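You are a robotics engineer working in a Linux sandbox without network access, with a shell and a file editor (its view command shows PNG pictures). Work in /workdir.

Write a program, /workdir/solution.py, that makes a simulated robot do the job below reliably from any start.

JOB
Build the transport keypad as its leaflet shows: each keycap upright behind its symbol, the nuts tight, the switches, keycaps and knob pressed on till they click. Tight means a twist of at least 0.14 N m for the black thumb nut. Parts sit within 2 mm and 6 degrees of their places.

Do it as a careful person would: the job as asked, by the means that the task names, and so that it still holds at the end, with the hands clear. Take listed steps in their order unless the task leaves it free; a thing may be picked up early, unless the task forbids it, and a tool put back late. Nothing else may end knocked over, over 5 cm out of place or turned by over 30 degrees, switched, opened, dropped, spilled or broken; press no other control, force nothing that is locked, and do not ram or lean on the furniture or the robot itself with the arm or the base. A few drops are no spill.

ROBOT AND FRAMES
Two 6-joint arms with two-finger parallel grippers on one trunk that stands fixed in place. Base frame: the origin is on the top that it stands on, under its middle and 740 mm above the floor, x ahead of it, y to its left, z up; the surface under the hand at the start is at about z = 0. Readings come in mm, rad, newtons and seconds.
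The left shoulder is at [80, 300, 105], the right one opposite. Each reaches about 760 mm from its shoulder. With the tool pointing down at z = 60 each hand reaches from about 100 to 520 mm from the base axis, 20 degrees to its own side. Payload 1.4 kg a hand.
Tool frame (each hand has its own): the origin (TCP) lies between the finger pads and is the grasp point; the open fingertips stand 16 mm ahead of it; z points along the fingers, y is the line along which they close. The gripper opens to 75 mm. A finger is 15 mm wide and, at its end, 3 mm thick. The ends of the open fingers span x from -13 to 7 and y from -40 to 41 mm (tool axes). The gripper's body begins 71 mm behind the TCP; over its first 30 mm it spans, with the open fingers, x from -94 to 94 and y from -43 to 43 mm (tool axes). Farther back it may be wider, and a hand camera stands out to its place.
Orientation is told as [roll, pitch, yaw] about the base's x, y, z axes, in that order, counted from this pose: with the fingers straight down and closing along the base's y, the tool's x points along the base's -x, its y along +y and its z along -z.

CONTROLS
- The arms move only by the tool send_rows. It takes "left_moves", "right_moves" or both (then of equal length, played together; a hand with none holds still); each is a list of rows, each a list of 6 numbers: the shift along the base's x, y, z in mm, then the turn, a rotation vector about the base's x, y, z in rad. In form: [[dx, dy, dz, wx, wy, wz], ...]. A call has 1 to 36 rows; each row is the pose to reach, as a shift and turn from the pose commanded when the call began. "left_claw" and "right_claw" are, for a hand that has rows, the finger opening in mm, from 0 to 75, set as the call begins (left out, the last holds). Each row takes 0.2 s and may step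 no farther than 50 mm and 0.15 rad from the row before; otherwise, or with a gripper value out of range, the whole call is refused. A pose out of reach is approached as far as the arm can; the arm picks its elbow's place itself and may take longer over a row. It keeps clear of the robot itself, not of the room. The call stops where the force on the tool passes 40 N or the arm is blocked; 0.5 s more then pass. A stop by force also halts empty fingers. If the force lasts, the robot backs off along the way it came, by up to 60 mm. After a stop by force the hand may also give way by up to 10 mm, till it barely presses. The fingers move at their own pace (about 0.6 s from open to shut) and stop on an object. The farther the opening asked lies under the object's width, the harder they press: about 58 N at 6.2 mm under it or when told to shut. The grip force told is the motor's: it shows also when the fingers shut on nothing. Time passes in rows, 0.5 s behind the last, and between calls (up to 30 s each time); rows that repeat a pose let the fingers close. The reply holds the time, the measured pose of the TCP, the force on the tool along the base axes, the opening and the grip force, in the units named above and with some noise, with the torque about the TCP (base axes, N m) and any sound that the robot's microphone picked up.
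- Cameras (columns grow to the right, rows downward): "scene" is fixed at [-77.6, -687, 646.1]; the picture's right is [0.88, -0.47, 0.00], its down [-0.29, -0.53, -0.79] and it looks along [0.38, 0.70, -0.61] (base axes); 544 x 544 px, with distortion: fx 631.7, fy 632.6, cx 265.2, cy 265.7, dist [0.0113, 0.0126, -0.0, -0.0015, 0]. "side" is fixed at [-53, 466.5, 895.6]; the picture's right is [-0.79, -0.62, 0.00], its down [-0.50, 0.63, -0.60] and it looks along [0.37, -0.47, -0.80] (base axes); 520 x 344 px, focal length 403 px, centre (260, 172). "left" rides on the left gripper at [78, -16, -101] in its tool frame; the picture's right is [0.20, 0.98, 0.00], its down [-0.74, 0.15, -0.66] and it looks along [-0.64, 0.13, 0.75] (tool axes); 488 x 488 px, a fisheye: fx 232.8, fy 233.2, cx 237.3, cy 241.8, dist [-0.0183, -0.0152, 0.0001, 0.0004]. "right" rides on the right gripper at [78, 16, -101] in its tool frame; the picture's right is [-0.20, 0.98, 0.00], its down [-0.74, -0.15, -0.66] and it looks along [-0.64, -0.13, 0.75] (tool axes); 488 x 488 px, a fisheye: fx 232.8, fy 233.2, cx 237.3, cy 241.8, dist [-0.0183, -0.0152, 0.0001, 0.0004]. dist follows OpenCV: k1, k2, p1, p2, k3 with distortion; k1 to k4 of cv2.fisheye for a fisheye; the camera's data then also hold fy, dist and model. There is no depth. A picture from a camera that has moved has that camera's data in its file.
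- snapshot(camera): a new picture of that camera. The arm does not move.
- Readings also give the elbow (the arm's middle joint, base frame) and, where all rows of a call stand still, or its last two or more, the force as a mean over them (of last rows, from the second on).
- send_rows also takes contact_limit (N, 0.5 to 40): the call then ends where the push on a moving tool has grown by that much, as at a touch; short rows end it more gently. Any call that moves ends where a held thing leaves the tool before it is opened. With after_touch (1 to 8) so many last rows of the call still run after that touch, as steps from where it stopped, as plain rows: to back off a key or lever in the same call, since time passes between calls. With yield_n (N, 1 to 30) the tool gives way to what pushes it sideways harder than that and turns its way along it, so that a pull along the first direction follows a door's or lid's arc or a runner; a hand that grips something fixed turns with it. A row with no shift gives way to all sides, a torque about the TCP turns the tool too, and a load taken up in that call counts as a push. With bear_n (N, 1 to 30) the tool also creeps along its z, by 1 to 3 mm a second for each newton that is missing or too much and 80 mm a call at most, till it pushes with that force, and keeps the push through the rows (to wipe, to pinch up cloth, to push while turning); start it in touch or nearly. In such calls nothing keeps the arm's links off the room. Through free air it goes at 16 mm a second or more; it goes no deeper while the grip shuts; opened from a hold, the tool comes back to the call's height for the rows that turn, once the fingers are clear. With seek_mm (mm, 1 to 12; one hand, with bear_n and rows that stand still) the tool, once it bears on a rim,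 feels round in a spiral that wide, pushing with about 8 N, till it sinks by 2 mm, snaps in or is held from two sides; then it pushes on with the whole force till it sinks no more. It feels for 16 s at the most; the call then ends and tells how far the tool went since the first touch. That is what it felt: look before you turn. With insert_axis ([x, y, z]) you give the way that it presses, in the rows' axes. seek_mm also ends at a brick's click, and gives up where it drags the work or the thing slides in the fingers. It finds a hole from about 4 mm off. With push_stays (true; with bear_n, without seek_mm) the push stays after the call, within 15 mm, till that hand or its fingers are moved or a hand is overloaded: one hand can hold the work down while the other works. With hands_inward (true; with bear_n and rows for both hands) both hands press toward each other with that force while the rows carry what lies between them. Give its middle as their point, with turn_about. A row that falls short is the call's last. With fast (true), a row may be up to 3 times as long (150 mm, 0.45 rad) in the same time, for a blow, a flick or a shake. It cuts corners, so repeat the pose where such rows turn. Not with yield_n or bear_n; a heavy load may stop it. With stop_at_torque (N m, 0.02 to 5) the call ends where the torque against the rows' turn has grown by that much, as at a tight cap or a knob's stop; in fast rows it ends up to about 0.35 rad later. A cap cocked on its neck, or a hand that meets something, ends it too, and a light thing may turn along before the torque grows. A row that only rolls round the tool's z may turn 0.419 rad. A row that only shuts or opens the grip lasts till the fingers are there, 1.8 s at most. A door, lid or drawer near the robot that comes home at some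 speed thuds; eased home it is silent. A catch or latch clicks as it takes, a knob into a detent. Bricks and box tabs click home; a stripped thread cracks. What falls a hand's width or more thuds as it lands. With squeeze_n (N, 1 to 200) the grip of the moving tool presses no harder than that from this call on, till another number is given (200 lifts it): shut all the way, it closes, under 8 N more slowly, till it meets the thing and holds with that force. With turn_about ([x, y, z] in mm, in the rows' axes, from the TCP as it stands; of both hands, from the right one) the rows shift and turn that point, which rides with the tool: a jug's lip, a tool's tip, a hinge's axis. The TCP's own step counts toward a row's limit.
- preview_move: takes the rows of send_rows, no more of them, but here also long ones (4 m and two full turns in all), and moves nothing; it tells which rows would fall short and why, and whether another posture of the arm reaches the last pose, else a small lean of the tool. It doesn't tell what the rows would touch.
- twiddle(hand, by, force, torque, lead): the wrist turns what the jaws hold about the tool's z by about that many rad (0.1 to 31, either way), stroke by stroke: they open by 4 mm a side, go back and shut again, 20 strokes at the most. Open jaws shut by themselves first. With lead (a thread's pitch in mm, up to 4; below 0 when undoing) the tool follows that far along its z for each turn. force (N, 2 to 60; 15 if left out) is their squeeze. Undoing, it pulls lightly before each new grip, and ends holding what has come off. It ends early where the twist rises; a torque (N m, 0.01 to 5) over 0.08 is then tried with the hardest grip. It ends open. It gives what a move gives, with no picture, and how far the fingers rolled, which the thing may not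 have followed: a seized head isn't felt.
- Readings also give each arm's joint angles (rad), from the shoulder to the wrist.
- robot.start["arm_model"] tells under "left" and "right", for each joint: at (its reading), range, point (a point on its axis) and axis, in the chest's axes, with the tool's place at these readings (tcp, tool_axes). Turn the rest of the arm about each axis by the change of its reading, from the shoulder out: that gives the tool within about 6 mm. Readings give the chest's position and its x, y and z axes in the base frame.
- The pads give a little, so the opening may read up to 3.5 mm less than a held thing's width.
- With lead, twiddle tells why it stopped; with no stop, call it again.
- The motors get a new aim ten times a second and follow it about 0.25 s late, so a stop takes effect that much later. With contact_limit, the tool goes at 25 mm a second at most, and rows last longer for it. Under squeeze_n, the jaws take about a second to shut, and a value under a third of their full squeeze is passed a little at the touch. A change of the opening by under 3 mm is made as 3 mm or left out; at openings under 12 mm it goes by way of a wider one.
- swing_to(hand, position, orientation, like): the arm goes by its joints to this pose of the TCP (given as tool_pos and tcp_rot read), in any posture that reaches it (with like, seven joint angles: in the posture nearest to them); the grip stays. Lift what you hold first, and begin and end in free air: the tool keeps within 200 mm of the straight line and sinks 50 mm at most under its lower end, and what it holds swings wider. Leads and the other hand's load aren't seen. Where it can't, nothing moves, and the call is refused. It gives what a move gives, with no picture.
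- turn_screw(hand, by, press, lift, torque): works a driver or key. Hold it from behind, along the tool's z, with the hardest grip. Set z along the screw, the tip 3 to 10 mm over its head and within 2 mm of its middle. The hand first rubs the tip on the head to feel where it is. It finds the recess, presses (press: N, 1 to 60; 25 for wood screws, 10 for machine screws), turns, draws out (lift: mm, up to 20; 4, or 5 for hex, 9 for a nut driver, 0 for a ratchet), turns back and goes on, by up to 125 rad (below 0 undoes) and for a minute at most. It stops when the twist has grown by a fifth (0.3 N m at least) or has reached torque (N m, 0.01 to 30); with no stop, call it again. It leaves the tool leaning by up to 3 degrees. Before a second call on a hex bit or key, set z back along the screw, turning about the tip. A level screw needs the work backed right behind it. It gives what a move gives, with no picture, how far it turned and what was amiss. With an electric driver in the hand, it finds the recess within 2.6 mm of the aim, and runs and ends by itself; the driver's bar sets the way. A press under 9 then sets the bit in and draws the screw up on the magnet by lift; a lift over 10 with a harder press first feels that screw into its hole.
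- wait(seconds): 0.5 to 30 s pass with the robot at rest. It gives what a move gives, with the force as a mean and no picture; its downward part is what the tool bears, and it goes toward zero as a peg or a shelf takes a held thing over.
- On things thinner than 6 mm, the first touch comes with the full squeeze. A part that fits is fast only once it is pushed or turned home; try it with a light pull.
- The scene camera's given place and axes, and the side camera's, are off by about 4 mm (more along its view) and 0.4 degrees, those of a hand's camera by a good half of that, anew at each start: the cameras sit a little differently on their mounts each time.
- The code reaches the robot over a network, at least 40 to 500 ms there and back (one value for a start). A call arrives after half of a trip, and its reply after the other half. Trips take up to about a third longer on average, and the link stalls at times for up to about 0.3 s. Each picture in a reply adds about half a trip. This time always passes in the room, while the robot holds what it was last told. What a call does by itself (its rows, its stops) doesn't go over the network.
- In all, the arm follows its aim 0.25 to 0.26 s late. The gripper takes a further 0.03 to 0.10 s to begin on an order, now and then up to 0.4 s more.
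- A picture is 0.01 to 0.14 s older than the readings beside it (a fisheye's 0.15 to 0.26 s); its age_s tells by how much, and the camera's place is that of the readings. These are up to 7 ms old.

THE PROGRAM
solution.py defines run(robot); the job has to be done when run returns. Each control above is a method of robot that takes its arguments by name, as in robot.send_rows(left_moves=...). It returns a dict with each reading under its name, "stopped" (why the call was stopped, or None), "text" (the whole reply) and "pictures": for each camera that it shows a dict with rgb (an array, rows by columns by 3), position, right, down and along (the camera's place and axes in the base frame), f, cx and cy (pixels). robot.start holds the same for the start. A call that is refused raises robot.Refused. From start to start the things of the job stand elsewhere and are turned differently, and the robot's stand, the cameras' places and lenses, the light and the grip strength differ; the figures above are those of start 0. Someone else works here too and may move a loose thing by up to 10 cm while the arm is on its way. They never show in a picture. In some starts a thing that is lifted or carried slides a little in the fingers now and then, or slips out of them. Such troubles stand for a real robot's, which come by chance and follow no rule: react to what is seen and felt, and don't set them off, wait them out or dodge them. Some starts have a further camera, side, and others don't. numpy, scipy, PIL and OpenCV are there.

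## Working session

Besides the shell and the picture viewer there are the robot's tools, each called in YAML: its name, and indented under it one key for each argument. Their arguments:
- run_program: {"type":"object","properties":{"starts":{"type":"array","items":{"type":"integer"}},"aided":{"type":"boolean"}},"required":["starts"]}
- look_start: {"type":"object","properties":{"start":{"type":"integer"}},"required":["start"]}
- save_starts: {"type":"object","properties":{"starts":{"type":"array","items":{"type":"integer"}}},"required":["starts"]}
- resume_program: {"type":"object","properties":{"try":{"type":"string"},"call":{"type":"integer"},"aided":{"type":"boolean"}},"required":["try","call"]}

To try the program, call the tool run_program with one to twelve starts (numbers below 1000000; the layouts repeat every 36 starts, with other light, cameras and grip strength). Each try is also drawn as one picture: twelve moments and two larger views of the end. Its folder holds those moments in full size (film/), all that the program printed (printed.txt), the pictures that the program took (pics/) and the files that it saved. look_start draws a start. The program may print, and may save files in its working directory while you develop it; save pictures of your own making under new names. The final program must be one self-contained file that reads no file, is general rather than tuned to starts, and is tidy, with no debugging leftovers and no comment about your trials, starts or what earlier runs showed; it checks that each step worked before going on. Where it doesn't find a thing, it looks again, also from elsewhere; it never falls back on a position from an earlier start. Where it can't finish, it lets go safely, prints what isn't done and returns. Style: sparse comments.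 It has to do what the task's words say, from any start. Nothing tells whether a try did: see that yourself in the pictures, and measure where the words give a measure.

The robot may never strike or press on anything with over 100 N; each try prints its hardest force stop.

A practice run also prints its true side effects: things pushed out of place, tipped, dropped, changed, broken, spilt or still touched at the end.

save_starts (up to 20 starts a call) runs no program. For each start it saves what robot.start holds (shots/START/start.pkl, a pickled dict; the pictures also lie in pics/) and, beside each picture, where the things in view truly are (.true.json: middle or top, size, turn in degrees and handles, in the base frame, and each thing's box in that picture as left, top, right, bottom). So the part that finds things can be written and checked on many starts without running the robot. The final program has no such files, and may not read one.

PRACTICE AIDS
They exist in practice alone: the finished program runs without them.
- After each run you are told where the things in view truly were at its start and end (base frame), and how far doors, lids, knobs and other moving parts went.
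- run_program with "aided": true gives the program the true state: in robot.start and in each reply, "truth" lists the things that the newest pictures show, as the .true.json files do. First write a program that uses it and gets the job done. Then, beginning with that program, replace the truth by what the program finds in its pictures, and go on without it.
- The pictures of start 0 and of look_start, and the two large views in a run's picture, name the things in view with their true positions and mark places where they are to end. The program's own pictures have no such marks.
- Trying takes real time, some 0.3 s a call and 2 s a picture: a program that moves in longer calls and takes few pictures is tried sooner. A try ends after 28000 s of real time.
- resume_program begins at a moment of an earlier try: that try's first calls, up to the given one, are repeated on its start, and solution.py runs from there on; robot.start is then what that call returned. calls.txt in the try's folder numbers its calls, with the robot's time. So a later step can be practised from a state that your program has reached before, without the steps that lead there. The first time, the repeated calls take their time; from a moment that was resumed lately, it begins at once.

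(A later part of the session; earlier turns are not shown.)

```bash
cd /workdir; cat src/a_geo.py src/a_zdev.py src/b_kin.py src/d_parts.py src/e_map.py src/f_arm.py
```

```text
"""Builds the transport keypad: circuit board, switch plate, nuts, switches, keycaps, knob."""
import contextlib
import itertools
from functools import cached_property

import cv2
import numpy as np
from numpy.linalg import inv
from scipy import ndimage
from scipy.spatial.transform import Rotation

# ---------------------------------------------------------------- geometry

DOWN = np.diag([-1., 1., -1.])
DEG = np.pi / 180


def rx(a):
    c, s = np.cos(a), np.sin(a)
    return np.array([[1, 0, 0], [0, c, -s], [0, s, c]])


def ry(a):
    c, s = np.cos(a), np.sin(a)
    return np.array([[c, 0, s], [0, 1, 0], [-s, 0, c]])


def rz(a):
    c, s = np.cos(a), np.sin(a)
    return np.array([[c, -s, 0], [s, c, 0], [0, 0, 1]])


def se3(R, p):
    T = np.eye(4)
    T[:3, :3], T[:3, 3] = R, p
    return T


def at(x=0., y=0., z=0., yaw=0.):
    """An upright pose; arrays give a stack of them."""
    T = np.zeros(np.broadcast(x, y, z, yaw).shape + (4, 4)) + np.eye(4)
    T[..., 0, 0] = T[..., 1, 1] = np.cos(yaw)
    T[..., 0, 1], T[..., 1, 0] = -np.sin(yaw), np.sin(yaw)
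    T[..., 0, 3], T[..., 1, 3], T[..., 2, 3] = x, y, z
    return T


def down(x=0., y=0., z=0., yaw=0.):
    return at(x, y, z, yaw) @ se3(DOWN, (0, 0, 0))


def up(T, height):
    return at(z=height) @ T


def apply(T, P):
    P = np.asarray(P, float)
    return P @ np.swapaxes(T[..., :3, :3], -1, -2) + (T[..., None, :3, 3] if P.ndim > 1 else T[..., :3, 3])


def turn(w):
    return Rotation.from_rotvec(np.array(w, float)).as_matrix()


def rotvec(R):
    return Rotation.from_matrix(R).as_rotvec()


def twist(v):
    return se3(turn(v[3:6]), v[:3])


def untwist(T):
    return np.r_[T[:3, 3], rotvec(T[:3, :3])]


def yaw_of(T):
    return np.arctan2(T[..., 1, 0], T[..., 0, 0])


def tilt_of(T):
    return np.arccos(np.clip(abs(T[..., 2, 2]), 0, 1))


def wrap(a, period=2 * np.pi):
    return (a + period / 2) % period - period / 2


def norm(v):
    return np.linalg.norm(v, axis=-1)


def unit(v):
    return v / (norm(v)[..., None] + 1e-12)


def carry(T):
    """Takes a small motion given in the axes T is placed in to T's own axes."""
    R, A = T[:3, :3].T, np.zeros((6, 6))
    A[:3, :3] = A[3:, 3:] = R
    A[:3, 3:] = R @ np.cross(np.eye(3), T[:3, 3]).T
    return A



def note(*words):
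    pass

# ---------------------------------------------------------------- arm kinematics

FEET = {'left': np.array([60., 300., 105.]), 'right': np.array([60., -300., 105.])}
UPPER, FORE, CRANK = 264., np.hypot(245, 60), np.arctan2(60, 245)
WRIST = np.array([-44, 0, -166.25])
AXES = (2, 1, 1, 1, 0, 2)
LOW = np.array([-1.9, -1.45, 0.42, -1.48, -1.4, -1.98])
HIGH = np.array([1.9, 1.95, 3.0, 1.48, 1.4, 1.98])
STIFFNESS = np.array([80, 80, 80, 10, 10, 10]) * 1000.


def forward(foot, q):
    """The frames of the six joints and of the tool."""
    frames = [foot @ at(yaw=q[0])]
    for R, p in ((ry(q[1]), (20, 0, 0)), (ry(q[2] - np.pi / 2), (0, 0, UPPER)), (ry(q[3] - np.pi / 2), (245, 0, 60)),
                 (rx(q[4]), (0, 0, -74)), (rz(q[5]), (0, 0, 0)), (DOWN, WRIST)):
        frames.append(frames[-1] @ se3(R, p))
    return frames


def inverse(hand, T):
    """Joint angles for tool poses; one out of reach gives angles beyond the limits."""
    x, y, z = np.moveaxis(apply(T, WRIST) - FEET[hand], -1, 0)
    swing = np.arctan2(y, x)
    M = at(yaw=-swing)[..., :3, :3] @ T[..., :3, :3] @ DOWN
    pitch, lean, roll = np.arctan2(M[..., 0, 2], M[..., 2, 2]), np.arcsin(-M[..., 1, 2]), np.arctan2(M[..., 1, 0], M[..., 1, 1])
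    out, high = np.hypot(x, y) + 74 * np.sin(pitch) - 20, z + 74 * np.cos(pitch)
    span = np.hypot(out, high)
    bend = np.arccos(np.clip((UPPER ** 2 + FORE ** 2 - span ** 2) / (2 * UPPER * FORE), -1, 1))
    lift = np.arctan2(out, high) - np.arccos(np.clip((UPPER ** 2 + span ** 2 - FORE ** 2) / (2 * UPPER * span), -1, 1))
    elbow = np.pi - bend + CRANK
    return np.stack([swing, lift, elbow, pitch + np.pi - lift - elbow, lean, roll], -1)


def loaded(hand, T, force):
    """The pose to aim at so that the soft joints push straight down with force at T."""
    foot, q = at(*FEET[hand]), inverse(hand, T)
    moments = [np.cross((T - F)[:3, 3], (0, 0, -force)) @ F[:3, a] for F, a in zip(forward(foot, q), AXES)]
    return forward(foot, q + moments / STIFFNESS)[-1]


# ---------------------------------------------------------------- the parts

TABLE, WOOD, NAVY, GREEN = (130, 122, 115), (185, 142, 88), (40, 62, 95), (48, 78, 50)
BLACK, METAL = (32, 30, 28), (150, 147, 145)
BRASS, INK, CHALK, RED = (140, 95, 25), (55, 50, 42), (235, 218, 203), (180, 48, 40)
TIP = 16.
KEYS = [-87 + 23 * i for i in range(7)]
STUDS, ENCODER = (-115, 115), 83
BASE_TOP, BOSS_TOP, BOARD_TOP, PLATE_TOP, STUD_TOP = 13, 20.6, 22.3, 27.6, 40
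BOARD, SPACER, PLATE, FLANGE, TRAY_TOP, RAIL_TOP = 1.6, 3.7, 1.6, 4.45, 8, 18


def arrow(back, tip, half=4.65):
    return np.array([(back, half), (back, -half), (tip, 0)])[::1 if tip > back else -1]


CAPS = {'grey': ((130, 124, 122), INK, [rect(1.8, 8.1, -3.55), arrow(4.35, -2.2, 4.1)]),
        'blue': ((64, 92, 146), CHALK, [arrow(5.4, 0.3), arrow(0.15, -5.2)]),
        'green': ((74, 136, 74), CHALK, [arrow(-3.8, 5.3, 4.4)]),
        'white': ((219, 204, 188), INK, [rect(7.85, 7.85)]),
        'red': ((173, 56, 47), CHALK, [disc(9.15)]),
        'yellow': ((212, 164, 55), INK, [arrow(-5.4, -0.3), arrow(-0.15, 5.2)]),
        'purple': ((116, 66, 128), CHALK, [rect(3, 8.6, -2.45), rect(3, 8.6, 2.45)])}


def fingers(width, grow=0.):
    """The gripper in tool axes; grown, it only hides what lies behind it."""
    colour = HIDDEN if grow else (45, 40, 36)
    shape = [prism(HIDDEN, rect(110, 200, -41), -120, -66, weight=0)]
    for side in (1, -1):
        rings = []
        for x0, x1, y0, y1, z in ((-5.3, 6.6, -0.35, 2.35, 14.1), (-28.3, 6.7, 0.3, 6.9, -12.4), (-62, 7.2, 3, 24.6, -56.4)):
            o = rect(x1 - x0 + 2 * grow, y1 - y0 + 2 * grow, (x0 + x1) / 2, (y0 + y1 + width) / 2)
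            rings.append((o if side > 0 else (o * (1, -1))[::-1], z + grow))
        shape += [Solid(colour, rings[1], rings[0]), Solid(colour, rings[2], rings[1])]
    return shape


def base_shape():
    wide, narrow = rect(260.5, 74, cut=1.6), rect(257.3, 70.8, cut=1.6)
    shape = [Solid(NAVY, (narrow, 3), (wide, 4.6), (wide, 11.4), (narrow, BASE_TOP))]
    shape += [prism(BLACK, rect(8, 36, x), BASE_TOP, 20) for x in (-60, 0, 60)]
    for x in STUDS:
        shape += [prism(BRASS, disc(18, x), BASE_TOP, BOSS_TOP, side=(25, 22, 12), crease=True),
                  Solid(ANY, (disc(4.4, x, n=8), BOSS_TOP), (disc(4.4, x, n=8), 39), (disc(2.8, x, n=8), STUD_TOP), weight=0.3)]
    return shape + [decal(cap[0], rect(16, 8.6, x, -30.2), BASE_TOP) for x, cap in zip(KEYS, CAPS.values())]


def board_shape():
    shape = [prism(GREEN, rect(256, 50), -BOARD, 0)]
    shape += [prism(BRASS, disc(6.5, x, y, 8), 0, SPACER, side=(22, 24, 10), crease=True)
              for x in (-115, -52.5, 16.5, 115) for y in (-14, 14)]
    shape += [decal(ANY, disc(6, x, n=12), 0) for x in STUDS] + [decal((25, 35, 28), disc(3.2, x, n=8), 0) for x in KEYS]
    return shape + [prism((120, 115, 110), rect(12, 12, ENCODER), 0, 2.8, side=(20, 30, 20), crease=True),
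                    prism(ANY, disc(6, ENCODER, n=8), 2.8, 17, weight=0.3)]


def plate_shape(below=(105, 80, 50)):
    holes = [rect(14, 14, x) for x in KEYS] + [disc(5.5, x, n=12) for x in STUDS] + [disc(8, ENCODER, n=12)]
    return [prism(METAL, rect(256, 50), -PLATE, 0)] + [decal(below, hole, 0) for hole in holes]


def tray_shape(rails):
    shape = [prism(WOOD, rect(308, 268), 0, TRAY_TOP, side=(135, 102, 62))]
    return shape + [prism(WOOD, rect(146, 8, 74, y), TRAY_TOP, RAIL_TOP, crease=True, weight=0.3) for y in rails]


def nut_shape():
    return [prism(BLACK, disc(14.2), 0, 4.5), prism(BLACK, disc(20.6), 4.5, 12.1), decal((8, 8, 8), disc(5.2, n=8), 12.1)]


def switch_shape():
    return [prism(BLACK, rect(13.4, 13.4), 0, FLANGE, weight=0.3), prism((60, 52, 42), rect(15.8, 15.8), FLANGE, 6.15, weight=0.5),
            prism((205, 200, 190), rect(13.6, 13.6), 6.15, 10.95, side=(160, 152, 140), crease=True),
            prism(RED, rect(5.85, 5.85), 10.95, 12.35), prism(RED, rect(3, 3), 12.35, 15.15, weight=0.3)]


def cap_shape(colour, ink, symbol):
    return [Solid(colour, (rect(17.6, 17.6, cut=0.5), 0), (rect(14.75, 14.75, cut=0.5), 10), crease=True)] + [decal(ink, o, 10.4) for o in symbol]


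def knob_shape():
    return [prism(ANY, disc(30, n=24), 0, 15.7, weight=0), decal((145, 143, 145), disc(30.2, n=24), 15.8)]


# ---------------------------------------------------------------- what is known

FLOOR = (.12, .12, .12, .002, .002, .002)
LYING = (10, 10, .1, .001, .001, .15)
NUDGED, SHOVED = (2, 2, 0, 0, 0, .05), (.4, .4, 0, 0, 0, .004)


class Belief:
    """One Kalman filter over the arms' errors and the poses of all things."""

    def __init__(self):
        self.P, self.members = np.zeros((0, 0)), []

    def join(self, member, size):
        n = len(self.P)
        self.P = np.pad(self.P, (0, size))
        self.members.append(member)
        return slice(n, n + size)

    def reset(self, slot, spread):
        self.P[slot], self.P[:, slot] = 0, 0
        self.loosen(slot, spread)

    def loosen(self, slot, spread):
        self.P[slot, slot] += covariance(spread)

    def update(self, H, info, pull):
        PH = self.P @ H.T
        K = PH @ np.linalg.inv(np.eye(len(H)) + info @ H @ PH)
        self.P -= K @ info @ PH.T
        self.P = (self.P + self.P.T) / 2
        change = K @ pull
        for member in self.members:
            member.shift(change[member.slot])


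def covariance(spread):
    spread = np.asarray(spread, float)
    return np.diag(spread ** 2) if spread.ndim == 1 else spread


class Thing:
    """A body whose pose T is kept relative to its parent: the table, a hand or another thing.

    play is the spread by which it may shift there unnoticed."""

    def __init__(self, belief, kind, shape, turns=1):
        self.belief, self.kind, self.shape, self.turns = belief, kind, shape, turns
        corners = np.vstack([s.A for s in shape])
        self.size, self.bottom = np.ptp(corners, axis=0), corners[:, 2].min()
        self.large = self.size[0] > 100
        self.parent = self.T = self.last = self.play = None
        self.slot = belief.join(self, 6)

    def put(self, T, spread, parent=None, play=NUDGED):
        self.T, self.parent, self.play = T, parent, covariance(play)
        self.belief.reset(self.slot, spread)

    def lose(self):
        self.last, self.T, self.parent = self.pose[:3, 3], None, None

    def loosen(self, spread):
        self.belief.loosen(self.slot, spread)

    def shift(self, change):
        if self.T is not None:
            self.T = self.T @ twist(change)

    @property
    def known(self):
        return self.T is not None and (not isinstance(self.parent, Thing) or self.parent.known)

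    @property
    def pose(self):
        return self.parent.pose @ self.T if self.parent else self.T

    def jacobian(self):
        J = carry(self.T) @ self.parent.jacobian() if self.parent else np.zeros((6, len(self.belief.P)))
        J[:, self.slot] += np.eye(6)
        return J


class Hand:
    """Where a hand and its camera truly are, given the readings.

    The errors are: foot pose, joint offsets, backlash, sag, a local remainder and the camera's mount."""

    SPREAD = np.array([[2, 2, 3, .02, .02, .001], [.03] * 6, [.003] * 6, [.012] * 6,
                       [.3, .3, .3, .003, .003, .003], [2, 2, 3, .006, .006, .006]])

    def __init__(self, belief, name, start):
        self.belief, self.name, self.slot = belief, name, belief.join(self, 36)
        belief.reset(self.slot, self.SPREAD.ravel())
        self.errors, self.play = np.zeros((6, 6)), np.zeros(6)
        self.read = self.reading(start)
        self.q, self.width = inverse(name, self.read), start[name + '_width']
        self.mount = se3((inv(self.read) @ Picture(start['pictures'][name]).T)[:3, :3], (78, 16 if name == 'right' else -16, -101))

    def reading(self, reply):
        return se3(Rotation.from_euler('xyz', reply[self.name + '_tcp_rot']).as_matrix() @ DOWN, reply[self.name + '_tool_pos'])

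    def shift(self, change):
        self.errors += change.reshape(6, 6)

    def follow(self, read):
        """Take a new reading: the backlash follows the joints and the local remainder fades."""
        q = inverse(self.name, read)
        self.play = np.clip(self.play + (q - self.q) / 0.003, -1, 1)
        fresh = 1 - np.exp(-abs(q - self.q).max() / 0.15)
        keep, P = np.sqrt(1 - fresh), self.belief.P
        local = slice(self.slot.start + 24, self.slot.start + 30)
        self.errors[4] *= keep
        P[local] *= keep
        P[:, local] *= keep
        self.belief.loosen(self.slot, (self.SPREAD * np.array([[.01], [.01], [.01], [.01], [1], [0]])).ravel() * np.sqrt(fresh))
        self.read, self.q = read, q

    def chain(self, q):
        foot = at(*FEET[self.name]) @ twist(self.errors[0])
        frames = forward(foot, q)
        load = (frames[5][:3, 3] + frames[6][:3, 3]) / 2
        moment = np.array([np.cross(load - F[:3, 3], (0, 0, -1)) @ F[:3, a] / 300 for F, a in zip(frames, AXES)])
        frames = forward(foot, q + self.errors[1] + self.errors[2] * self.play + self.errors[3] * moment)
        return foot, frames, moment, frames[6] @ twist(self.errors[4])

    @property
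    def pose(self):
        return self.chain(self.q)[-1]

    @property
    def lens(self):
        return self.mount @ twist(self.errors[5])

    def jacobian(self):
        foot, frames, moment, T = self.chain(self.q)
        joints = np.stack([carry(inv(F) @ T)[:, 3 + a] for F, a in zip(frames, AXES)], 1)
        J = np.zeros((6, len(self.belief.P)))
        J[:, self.slot][:, :30] = np.hstack([carry(inv(foot) @ T), joints, joints * self.play, joints * moment, np.eye(6)])
        return J

    def camera_jacobian(self):
        J = carry(self.lens) @ self.jacobian()
        J[:, self.slot][:, 30:] += np.eye(6)
        return J

    def room(self, T):
        """How far the joints are from their limits at true tool poses, in rad."""
        foot = at(*FEET[self.name])
        q = inverse(self.name, foot @ inv(foot @ twist(self.errors[0])) @ T) - self.errors[1]
        return np.minimum(q - LOW, HIGH - q).min(-1)

    def as_read(self, goal):
        """The reading at which the hand is truly at goal."""
        read = goal
        for _ in range(3):
            read = read @ inv(self.chain(inverse(self.name, read))[-1]) @ goal
        return read


# ---------------------------------------------------------------- moving an arm

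def stance(hand, T):
    """A tool pose as swing, reach and height of the wrist, and the wrist's three angles."""
    C, q = apply(T, WRIST) - FEET[hand], inverse(hand, T)
    return np.array([q[0], np.hypot(C[0], C[1]), C[2], q[1] + q[2] + q[3] - np.pi, q[4], q[5]])


def from_stance(hand, s):
    R = rz(s[0]) @ ry(s[3]) @ rx(s[4]) @ rz(s[5]) @ DOWN
    return se3(R, FEET[hand] + rz(s[0]) @ (s[1], 0, s[2]) - R @ WRIST)


def drawn_in(hand, s):
    """The pose of a stance, drawn toward the arm's foot as far as its reach requires."""
    s = s.copy()
    for _ in range(100):
        T = from_stance(hand, s)
        q = inverse(hand, T)
        if q[3] < HIGH[3] and q[2] > LOW[2]:
            break
        s[1] -= 2
    return T


def sweep(hand, start, end, step=32.):
    """Poses that lead round the arm's foot from start to end."""
    a, b = stance(hand, start), stance(hand, end)
    fine = [drawn_in(hand, a + (b - a) * t) for t in np.linspace(0, 1, 9)]
    moves = np.array([untwist(inv(A) @ B) for A, B in zip(fine, fine[1:])])
    n = int(8 * max(norm(moves[:, :3]).max() / step, norm(moves[:, 3:]).max() / 0.13) + 0.999)
    marks = np.r_[(np.arange(n) + 0.5) / n, 1] if n > 1 else [1]
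    return [drawn_in(hand, a + (b - a) * t) for t in marks]


def through(hand, marks, step):
    legs = [sweep(hand, A, B, step) for A, B in zip(marks, marks[1:]) if abs(A - B).max() > 0.01]
    return sum(legs, []) or marks[-1:]


def spaced(start, path, pace):
    """The path with poses put in where a step is too long for one row."""
    poses = []
    for A, B in zip([start, *path], path):
        step = untwist(inv(A) @ B)
        n = int(max(norm(step[:3]) / 48, norm(step[3:]) / 0.145) / pace) + 1
        poses += [A @ twist(step * k / n) for k in range(1, n)] + [B]
    return poses


class Setback(Exception):
    """A step went wrong and may be tried again."""


class Stuck(Exception):
    """The job can't go on."""


class Arm(Hand):
    def __init__(self, robot, belief, name):
        super().__init__(belief, name, robot.start)
        self.robot, self.aim, self.reply = robot, self.read, robot.start
        self.held, self.grasp, self.clicked, self.cast = None, 0., False, np.zeros(3)

    def take(self, reply):
        self.reply, self.width = reply, reply[self.name + '_width']
        self.clicked |= 'snap' in (reply.get('heard') or '')
        self.follow(self.reading(reply))
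        return reply

    def send(self, path, claw=None, **options):
        """Run poses given as readings. The robot counts from its own aim, which is tracked here."""
        if claw is not None:
            options[self.name + '_claw'] = float(claw)
        path = spaced(self.aim, path, 3 if options.get('fast') else 1)
        for k in range(0, len(path), 36):
            part = path[k:k + 36]
            rows = [np.r_[T[:3, 3] - self.aim[:3, 3], rotvec(T[:3, :3] @ self.aim[:3, :3].T)].tolist() for T in part]
            reply = self.take(self.robot.send_rows(**{self.name + '_moves': rows}, **options))
            done = not reply['stopped'] and 'out of reach' not in reply['text']
            self.aim = part[-1] if done else self.read
            if self.held and self.width < self.grasp - 5:
                lost, self.held = self.held, None
                lost.lose()
                raise Setback(f'the {lost.kind} slipped out')
            if not done:
                return False
        return True

    def hold(self, part, T):
        """The jaws centre and square a part; it can slide and swing only in their plane."""
        self.held, self.grasp = part, self.width
        A = carry(at(z=2 - TIP) @ T)
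        spread = (1, .5, 1, .04, .04, .02) if part.large else (.4, .15, .35, .005, .01, .005)
        part.put(T, A @ covariance(spread) @ A.T, self, A @ covariance((.8, .03, 1.2, .01 * part.large, .05, 0)) @ A.T)

    def press(self, *goals, step=32., hold=1, **options):
        """Go through true poses; the last may lie beyond what the tool touches."""
        path = through(self.name, [self.aim, *map(self.as_read, goals)], step)
        return self.send(path + path[-1:] * hold, **options)

    def move(self, *goals, **options):
        done = self.press(*goals, **options)
        self.trim()
        return done

    def trim(self):
        """In free air, learn how far the arm rests off its aim."""
        self.aim = self.aim @ twist(0.5 * untwist(inv(self.aim) @ self.read))

    def steer(self, goal, gain=(0.9, 0.9, 0.9), **options):
        """A step to goal that makes up for where the arm rests. No gain in height keeps up a push."""
        lag = rotvec(self.read[:3, :3] @ self.aim[:3, :3].T)
        self.aim = se3(turn(0.7 * lag) @ self.aim[:3, :3], self.aim[:3, 3] + (self.read - self.aim)[:3, 3] * gain)
        return self.press(goal, **{'hold': 0, **options})

    def miss(self, goal, span=0.):
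        """How far the tool is off goal: across, at up to span from it, and in height."""
        d = (self.pose - goal)[:3, 3]
        return norm(d[:2]) + span * abs(rotvec(self.pose[:3, :3] @ goal[:3, :3].T)[2]), d[2]

    def settle(self, goal, across=0.5, height=1., span=0., tries=6):
        for _ in range(tries):
            miss = self.miss(goal, span)
            if miss[0] < across and abs(miss[1]) < height:
                break
            self.steer(goal)

    def lower(self, goal, start, across=0.5, span=0.):
        """Feel down from start over goal till something bears the tool; gives its height over goal."""
        self.settle(up(goal, start), across, 1.5, span)
        z = self.miss(goal)[1]
        while self.miss(goal)[1] - z < 8 and z > -14 and not self.clicked:
            z -= 2.5 if z > start - 9 else 5
            self.steer(up(goal, z), (0.9, 0.9, 0))
        return self.miss(goal)[1]

    def push(self, forces):
        """Push down harder and harder till a click is heard, then ease off."""
        start = self.read
        for force in forces:
            if self.clicked or self.reply['stopped'] or norm((self.read - start)[:3, 3]) > 5:
                break
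            goal = loaded(self.name, self.read, force)
            self.send(sweep(self.name, self.aim, goal, 10) + [goal])
        self.send(sweep(self.name, self.aim, self.read, 15))
        return self.clicked

    def stay(self, rows=2, **options):
        return self.send([self.aim] * rows, **options)

    def picture(self):
        return Picture(self.robot.snapshot(camera=self.name)['pictures'][self.name])
```

```bash
cd /workdir; grep -h stroke runs/018_start259/out.txt | cut -c1-150 | head -70; cat solution.py; cat rig.py
```

```text
[157 t301] # stroke True 32 33 h 4.93 -2.67 T 0.07 [ 174.2   -29.34    0.     -0.      0.   -130.06]
[167 t322] # stroke True 32 33 h 4.65 -1.96 T 0.10 [ 174.57  -29.88    0.     -0.      0.   -130.14]
[174 t341] # stroke True 32 33 h 4.28 -1.28 T 0.02 [ 175.57  -30.21    0.     -0.      0.   -130.29]
[183 t361] # stroke True 32 33 h 3.68 -1.08 T 0.04 [ 175.12  -29.89    0.     -0.      0.   -130.02]
[191 t381] # stroke True 32 33 h 3.20 -1.78 T 0.04 [ 175.53  -30.1     0.     -0.      0.   -130.16]
[198 t400] # stroke True 32 33 h 2.74 -1.98 T 0.09 [ 175.62  -30.44    0.     -0.      0.   -130.14]
[207 t420] # stroke True 32 33 h 2.19 -1.63 T 0.04 [ 175.81  -30.37    0.     -0.      0.   -130.12]
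[217 t441] # stroke True 32 33 h 1.62 -1.23 T 0.05 [ 175.65  -30.35    0.     -0.      0.   -129.98]
[225 t462] # stroke True 32 33 h 1.10 -2.16 T 0.13 [ 176.07  -30.41    0.     -0.      0.   -129.94]
[233 t485] # stroke True 32 33 h 0.60 -4.05 T 0.21 [ 176.2   -30.28    0.     -0.      0.   -129.85]
[276 t551] # stroke True 30 31 h 5.15 -1.23 T -0.01 [ 174.29  -29.52    0.     -0.     -0.   -129.95]
[285 t571] # stroke True 30 31 h 4.88 1.32 T 0.06 [ 175.08  -29.87    0.     -0.     -0.   -129.95]
[295 t592] # stroke True 30 31 h 4.35 0.15 T 0.04 [ 174.96  -29.91    0.     -0.     -0.   -129.98]
[304 t612] # stroke True 30 31 h 3.95 0.15 T 0.06 [ 174.96  -29.67    0.     -0.     -0.   -129.96]
[312 t630] # stroke True 30 31 h 3.46 -0.82 T 0.07 [ 174.95  -29.74    0.     -0.     -0.   -129.95]
[325 t654] # stroke True 30 31 h 2.84 -2.03 T 0.00 [ 175.13  -29.77    0.     -0.     -0.   -130.07]
[334 t675] # stroke True 30 31 h 2.44 -0.20 T 0.08 [ 174.61  -29.58    0.     -0.     -0.   -130.05]
[342 t694] # stroke True 30 31 h 1.94 -1.18 T 0.06 [ 174.89  -29.69    0.     -0.     -0.   -129.98]
[349 t711] # stroke True 30 31 h 1.47 -1.15 T 0.06 [ 174.89  -29.63    0.      0.     -0.   -129.99]
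[357 t733] # stroke True 30 31 h 0.92 -2.09 T 0.10 [ 175.14  -29.99    0.      0.     -0.   -130.  ]
[366 t755] # stroke False 18 31 h 0.66 -2.96 T 0.00 [ 174.84  -29.57    0.     -0.     -0.   -129.97]
[376 t778] # stroke True 30 31 h 0.38 -3.10 T 0.10 [ 169.75  -29.62    0.     -0.     -0.   -128.39]
[385 t801] # stroke True 30 31 h 0.38 -2.19 T 0.10 [ 171.14  -29.28    0.     -0.     -0.   -128.44]
[393 t820] # stroke True 30 31 h 0.36 -0.77 T 0.10 [ 171.43  -29.42    0.     -0.     -0.   -128.48]
[402 t839] # stroke False 19 31 h 0.36 -2.33 T 0.03 [ 171.44  -29.49    0.     -0.     -0.   -128.5 ]
[412 t862] # stroke True 30 31 h 0.27 -2.76 T 0.09 [ 168.69  -29.02    0.     -0.     -0.   -127.48]
[421 t886] # stroke True 30 31 h 0.32 -0.07 T 0.14 [ 169.6   -28.87    0.     -0.     -0.   -127.64]
[430 t909] # stroke True 30 31 h 0.30 -0.53 T 0.08 [ 169.96  -28.87    0.     -0.     -0.   -127.56]
[439 t932] # stroke True 30 31 h 0.47 -1.25 T 0.15 [ 169.29  -28.83    0.     -0.     -0.   -127.45]
[447 t954] # stroke True 30 31 h 0.41 -0.94 T 0.17 [ 169.69  -29.      0.     -0.     -0.   -127.58]
[456 t978] # stroke True 30 31 h 0.38 -1.01 T 0.12 [ 169.45  -28.7     0.     -0.     -0.   -127.54]
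[464 t1000] # stroke True 30 31 h 0.46 -0.79 T 0.06 [ 169.48  -28.74    0.     -0.     -0.   -127.51]
[474 t1020] # stroke False 13 31 h 0.51 -1.74 T 0.02 [ 169.68  -28.47    0.     -0.     -0.   -127.55]
import sys; sys.path.insert(0,'/workdir')
from rig import *
import rig
count={}
def probe(self,arm,part,grip):
    if part.large: return
    k='cap' if part.kind in CAPS else part.kind;count[k]=count.get(k,0)+1
    if count[k] not in (1,5): return
    tips=part.grips[grip][2,3]-TIP;goal=up(part.pose@part.grips[grip],-tips)
    e=arm.lower(goal,tips+2,1);say('# touch',k,e,arm.reply[arm.name+'_force'][2])
    arm.steer(up(goal,tips))
Job.probe=probe
def body(job):
    try: job.build()
    except (Stuck,Setback) as e: say('STUCK',e);print('STUCK',e)
    else: say('BUILT');print('BUILT')
    job.leave()
def run(robot): dev(robot,body)
# development harness: logging, overlays, checkpoints
import os
os.environ['OMP_NUM_THREADS']=os.environ['OPENBLAS_NUM_THREADS']='1'
import sys,pickle,time,traceback;sys.path.insert(0,'/workdir')
import lib
from lib import *
cv2.setNumThreads(1)
D6=np.array([1,1,1,1/DEG,1/DEG,1/DEG])
np.set_printoptions(precision=2,suppress=True,linewidth=220)
class Tap:
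    limit=2700;over=False
    def __init__(s,robot): s.r=robot;s.start=robot.start;s.n=0;s.Refused=robot.Refused;s.log=[('start',{},robot.start)];s.f=open('out.txt','w');s.t=0
    def __getattr__(s,k):
        def call(**kw):
            if s.t>s.limit and not s.over: s.over=True;raise Stuck('dev time limit')
            r=getattr(s.r,k)(**kw);s.n+=1;s.log.append((k,kw,{a:b for a,b in r.items() if a!='pictures'}));s.t=r.get('time',s.t);return r
        return call
    def say(s,*a): print('[%d t%.0f]'%(s.n,s.t),*['%.2f'%x if isinstance(x,float) else x*D6 if isinstance(x,np.ndarray) and x.shape==(6,) else x for x in a],file=s.f,flush=True)
TAP=None
def say(*a): TAP.say(*a)
def extra(r): return [l for l in r['text'].split('\n') if not l.startswith(('left_','right_','time','chest','right joints','left joints','stops so far'))]
def hook():
    fit=View.fit;init=View.__init__;see=View.see
    def init2(s,arm,things,pic=None):
        init(s,arm,things,pic);s.drawn=[];s.n=TAP.n
        s.rec=dict(n=s.n,q=arm.q.copy(),play=arm.play.copy(),width=arm.width,name=arm.name,read=arm.read,drawn=s.drawn,pic={k:v for k,v in s.pic.__dict__.items() if k not in('rgb','gradient','ids')},lens=arm.lens,C=s.camera,cast=arm.cast,all=[],held=arm.held and arm.held.kind)
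        b=cv2.imencode('.png',s.pic.rgb.astype(np.uint8))[1].tobytes();f=open('pngs.bin','ab' if VIEWS else 'wb');s.rec['at']=(f.tell(),len(b));f.write(b);f.close();VIEWS.append(s.rec)
    def fit2(s,th):
        t0=time.process_time();H,f=fit(s,th);Z=inv(s.camera)@th.pose
        if sys._getframe(1).f_code.co_name=='trial': return H,f
        say('  fit',th.kind,'%.2f %d s%d'%(f.score,f.count,f.surprise),untwist(inv(Z)@f.T),'sd',np.sqrt(np.diag(H@s.arm.belief.P@H.T))[:3],'%.2fs'%(time.process_time()-t0))
        s.drawn.append((th.kind,f.T,f.score,f.count));s.rec.update(lens=s.arm.lens,C=s.camera,cast=s.arm.cast,all=[(t.kind,inv(s.camera)@t.pose) for t in s.things if t.known])
        return H,f
    View.fit=fit2;View.__init__=init2
    lib.note=lambda *a:say('#',*a)
def tap(robot):
    global TAP
    TAP=Tap(robot)
    take=Arm.take
    def take2(s,r):
        take(s,r);P=s.pose;k,kw,_=TAP.log[-1]
        o={a.split('_')[-1]:round(b,1) for a,b in kw.items() if 'moves' not in a};n=len(kw.get(s.name+'_moves',[]))
        say(s.name[0],n,o or '',P[:3,3].round(1),'y%.1f t%.1f'%(yaw_of(P@se3(DOWN,(0,0,0)))/DEG,tilt_of(P)/DEG),'F',np.round(r.get(s.name+'_mean force',r[s.name+'_force']),1),'Tz',r[s.name+'_ft_torque'][2],'w',s.width,r[s.name+'_grip_force'],*extra(r));return r
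    Arm.take=take2;hook()
    lib.print=lambda *a:say('!!',*a)
    for name in('pick','set_down','fit_on','find','screw','set_base','move_to','inspect'):
        def wrap_(f,name=name):
            def g(s,*a,**k):
                say('==',name,*[getattr(x,'kind',getattr(x,'name',untwist(x) if isinstance(x,np.ndarray) else str(x).replace('np.int64',''))) for x in a],'cpu%.0f'%time.process_time());return f(s,*a,**k)
            return g
        setattr(Job,name,wrap_(getattr(Job,name)))
    return TAP
VIEWS=[]
def finish(job=None):
    if job:
        for t in job.things: say('END',t.kind,untwist(t.pose) if t.known else None,getattr(t,'done',''))
    say('cpu%.0f'%time.process_time())
    pickle.dump(VIEWS,open('views.pkl','wb'))
    pickle.dump(TAP.log,open('calls.pkl','wb'))
def save(name,job):
    for a in job.arms: a.robot=None
    pickle.dump(job,open(name+'.pkl','wb'));say('CHECKPOINT',name)
    for a in job.arms: a.robot=TAP
def load(path):
    job=pickle.load(open(path,'rb'))
    for a in job.arms: a.robot=TAP
    return job
def dev(robot,body):
    robot=tap(robot);job=None
    try: job=Job(robot);body(job)
    except Exception: say('CRASH',traceback.format_exc());print(traceback.format_exc()[-300:])
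    finally: finish(job)
```

```bash
cd /workdir; sed -n '/^\[35[0-9] t73/,/^\[386 /p' runs/018_start259/out.txt | grep -v '  fit' | cut -c1-260; for s in 252 255 258 260 264 267 273 276 278 279 285; do echo $s $(grep -h '# stroke' runs/018_start$s/out.txt | awk '{printf "%s%s/%s:%s:%s ", substr($5,1,1),$6,$7,$9,$12}' | cut -d' ' -f8-22); done
```

```text
[357 t733] r 31 {'torque': 0.2} [247.2  58.4  47.9] y-52.4 t0.6 F [-3.2 -2.9  0.6] Tz 0.10 w 21.20 11.60
[357 t733] # stroke True 30 31 h 0.92 -2.09 T 0.10 [ 175.14  -29.99    0.      0.     -0.   -130.  ]
[358 t734] r 1  [247.3  58.5  48.2] y-52.4 t0.6 F [ 0.  -0.5 -0.8] Tz 0.09 w 21.20 11.70
[359 t735] r 3 {'claw': 34.7} [247.6  58.6  48.4] y-52.4 t0.6 F [-0.9 -1.2 -0.3] Tz 0.01 w 35.30 0.00
[360 t740] r 18 {'fast': 1} [251.5  58.1  48. ] y177.4 t0.6 F [0.9 1.9 0.1] Tz 0.04 w 35.30 0.10
[362 t742] r 1  [249.6  58.3  50.3] y178.3 t0.2 F [1.5 3.2 0. ] Tz 0.01 w 35.30 0.10
[363 t744] r 5 {'n': np.int64(14), 'claw': 0.0} [249.9  58.4  50.3] y178.5 t0.3 F [1.  2.1 0.1] Tz -0.01 w 21.20 15.50
[364 t745] r 1  [250.   58.4  49.9] y178.4 t0.3 F [1.1 2.4 5. ] Tz -0.01 w 21.20 15.10
[365 t753] r 31 {'torque': 0.2} [261.8  72.4  48.4] y40.7 t4.8 F [ 0.1  0.3 -1.2] Tz 0.01 w 0.00 22.20 stopped in row 19 (right hand): the held thing left the tool; the commanded pose is now the measured one
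[366 t755] r 6  [258.2  68.   46.8] y34.8 t3.3 F [ 2.2  1.6 -0. ] Tz 0.00 w 0.00 22.40
[366 t755] # stroke False 18 31 h 0.66 -2.96 T 0.00 [ 174.84  -29.57    0.     -0.     -0.   -129.97]
[367 t756] r 1  [258.6  67.8  46.6] y34.8 t3.6 F [5.  5.8 0.6] Tz 0.02 w 0.00 22.60
[368 t757] r 3 {'claw': 34.7} [252.8  58.   46.2] y34.8 t1.4 F [1.4 2.3 0.2] Tz 0.03 w 34.90 0.10
[369 t760] r 12 {'fast': 1} [250.5  52.1  53.3] y177.3 t6.5 F [2.2 3.1 0.7] Tz -0.03 w 34.90 0.30
[371 t762] r 1  [232.8  52.9  47.5] y178.4 t0.3 F [-2.1 -3.2  0.5] Tz -0.04 w 34.90 0.10
[372 t763] r 1  [236.1  60.2  49.2] y179.2 t0.7 F [-1.7 -3.3 -1.1] Tz 0.02 w 34.90 0.00
[373 t764] r 1  [241.4  60.   49.3] y178.5 t0.4 F [-1.  -3.2 -0.6] Tz 0.02 w 34.90 0.00
[374 t767] r 5 {'n': np.int64(14), 'claw': 0.0} [241.   60.7  49. ] y178.7 t0.4 F [0.2 0.4 0.4] Tz 0.00 w 21.40 9.20
[375 t768] r 1  [240.9  60.9  48.9] y178.8 t0.4 F [1.1 1.1 1.8] Tz -0.01 w 21.40 8.70
[376 t778] r 31 {'torque': 0.2} [242.1  60.6  46.4] y-52.8 t0.6 F [0.3 0.5 1.5] Tz 0.10 w 21.10 16.30
[376 t778] # stroke True 30 31 h 0.38 -3.10 T 0.10 [ 169.75  -29.62    0.     -0.     -0.   -128.39]
[377 t779] r 1  [241.5  60.5  46. ] y-52.7 t0.5 F [-0.9 -2.7 -0.5] Tz 0.12 w 21.10 16.30
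[378 t781] r 3 {'claw': 34.7} [240.8  59.5  44.7] y-52.6 t0.5 F [0.9 1.3 0.4] Tz 0.00 w 34.90 0.10
[379 t785] r 18 {'fast': 1} [240.6  58.5  46.8] y177.7 t0.4 F [1.  2.2 0.3] Tz -0.01 w 34.90 0.10
[381 t786] r 1  [241.7  60.1  48.8] y178.0 t0.1 F [ 0.4 -0.4 -1.3] Tz -0.02 w 34.90 0.10
[382 t787] r 1  [242.   61.1  48.9] y178.3 t0.2 F [ 0.5  1.2 -0.2] Tz -0.01 w 34.90 0.10
[383 t790] r 5 {'n': np.int64(14), 'claw': 0.0} [241.8  60.9  51. ] y178.8 t0.1 F [0.2 0.6 0.1] Tz -0.02 w 21.40 8.40
[384 t792] r 1  [241.8  61.   50.7] y178.9 t0.2 F [0.7 2.3 3.1] Tz 0.02 w 21.40 8.90
[385 t801] r 31 {'torque': 0.2} [243.5  59.8  47.3] y-52.6 t1.0 F [ 0.2 -0.5  3.6] Tz 0.10 w 21.20 10.30
[385 t801] # stroke True 30 31 h 0.38 -2.19 T 0.10 [ 171.14  -29.28    0.     -0.     -0.   -128.44]
[386 t802] r 1  [243.5  59.7  47.3] y-52.5 t1.1 F [0.4 0.5 1. ] Tz 0.08 w 21.10 10.30
252 T31/32:1.74:0.07 T31/32:1.25:0.05 T31/32:0.83:0.15 T31/32:0.57:0.16 T31/32:0.57:0.14 T31/32:0.54:0.04 T31/32:0.63:0.15 T31/32:0.60:0.09 T31/32:0.58:0.05 T31/32:0.57:0.02 T31/32:0.58:-0.01 T31/32:0.62:-0.03 T31/32:0.62:0.07 T31/32:0.61:0.07 T31/32:0.66:0.07
255 T30/31:2.61:0.06 T30/31:2.08:0.07 T30/31:1.63:0.17 T30/31:1.23:0.11 T30/31:1.09:0.09 T30/31:1.04:0.16 T30/31:0.99:0.06 T30/31:1.00:0.03 T30/31:1.02:0.08 T30/31:0.97:-0.03 T30/31:0.95:0.01 T30/31:1.64:0.03 T30/31:1.25:0.01 T30/31:1.21:0.05 T30/31:1.64:0.02
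258 T31/32:1.58:0.03 T31/32:1.20:0.07 T31/32:0.70:0.06 T31/32:0.43:0.00 T31/32:0.50:0.09 T31/32:0.45:0.08 T31/32:0.25:0.05 T31/32:0.29:0.11 F28/32:0.33:0.08 T31/32:0.46:-0.02 T31/32:0.41:0.09 T31/32:0.43:0.08 T31/32:0.36:0.12 F19/32:0.48:0.04 T31/32:0.40:0.02
260 T31/32:1.63:0.09 T31/32:1.19:-0.02 T31/32:0.61:0.07 T31/32:0.48:0.10 T31/32:0.35:0.08 T31/32:0.35:0.00 T31/32:0.37:0.09 T31/32:0.35:0.09 T31/32:0.38:0.12 T31/32:0.43:0.07 T31/32:0.45:0.10 T31/32:0.47:0.06 T31/32:0.49:0.11 T31/32:0.51:0.15 T31/32:0.52:0.07
264 T13/14:3.70:0.08 T13/14:3.55:0.03 T13/14:3.41:0.07 T13/14:3.15:0.03 T13/14:2.94:0.10 T13/14:2.69:0.06 T13/14:2.57:0.07 T13/14:2.30:0.09 T13/14:2.02:0.03 T13/14:1.88:0.07 T13/14:1.69:0.10 T13/14:1.35:0.09 T13/14:1.14:0.06 T13/14:0.90:0.06 T13/14:0.78:0.05
267 T19/20:3.13:0.00 T19/20:2.76:0.08 T19/20:2.42:0.08 T19/20:2.10:0.02 T19/20:1.77:0.04 T19/20:1.50:0.03 T19/20:1.12:0.05 T19/20:0.82:0.11 T19/20:0.53:0.09 T19/20:0.45:0.11 T19/20:0.45:0.11 T19/20:0.47:0.09 T19/20:0.49:0.14 T19/20:0.50:0.08 T19/20:0.48:0.17
273 T31/32:1.60:0.08 T31/32:0.96:0.05 T31/32:0.51:0.05 T31/32:0.40:0.07 T31/32:0.41:0.10 T31/32:0.39:0.10 T31/32:0.40:0.08 T31/32:0.31:0.09 T31/32:0.38:0.11 T31/32:0.42:0.10 F31/32:0.56:-0.02 F31/32:0.51:0.02 T31/32:0.60:0.14 T31/32:0.61:0.15 T31/32:0.61:0.08
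276 T30/31:2.31:0.00 T30/31:1.82:0.06 T30/31:1.41:-0.02 T30/31:1.09:0.08 T30/31:0.99:0.05 T30/31:0.86:0.09 T30/31:0.91:0.12 T30/31:0.92:0.11 F18/31:0.92:0.03 T30/31:0.84:0.04 T30/31:0.89:0.13 T30/31:0.88:0.06 T30/31:0.89:0.06 T30/31:0.90:0.12 T30/31:0.99:0.10
278 T21/22:3.26:0.06 T21/22:2.85:0.03 T21/22:2.49:0.06 T21/22:2.08:0.06 T21/22:1.75:-0.01 T21/22:1.51:0.09 T21/22:1.05:0.06 T21/22:0.86:0.04 T21/22:0.83:0.02 T21/22:0.80:0.02 T21/22:0.80:0.10 T21/22:0.79:0.05 T21/22:0.79:0.02 T21/22:0.84:0.12 T21/22:0.84:0.11
279 T30/31:2.25:0.04 T30/31:1.60:0.01 T30/31:1.07:0.05 T30/31:0.65:0.06 T30/31:0.58:0.00 T30/31:0.54:0.02 T30/31:0.53:0.05 T30/31:0.59:0.05 T30/31:0.61:0.10 T30/31:0.70:0.09 T30/31:0.76:0.05 T30/31:0.73:0.12 T30/31:0.74:0.15 T30/31:0.74:0.14 T30/31:0.73:0.09
285 T32/33:1.61:0.06 T32/33:1.08:0.02 T32/33:0.68:0.05 T32/33:0.44:0.11 T32/33:0.40:0.10 T32/33:0.34:0.11 T32/33:0.38:0.21 T30/31:5.32:0.06 T30/31:5.01:0.02 T30/31:4.85:0.06 T30/31:4.28:0.10 T30/31:3.76:0.03 T30/31:3.28:0.04 T30/31:2.88:0.05 T30/31:2.22:0.03
```

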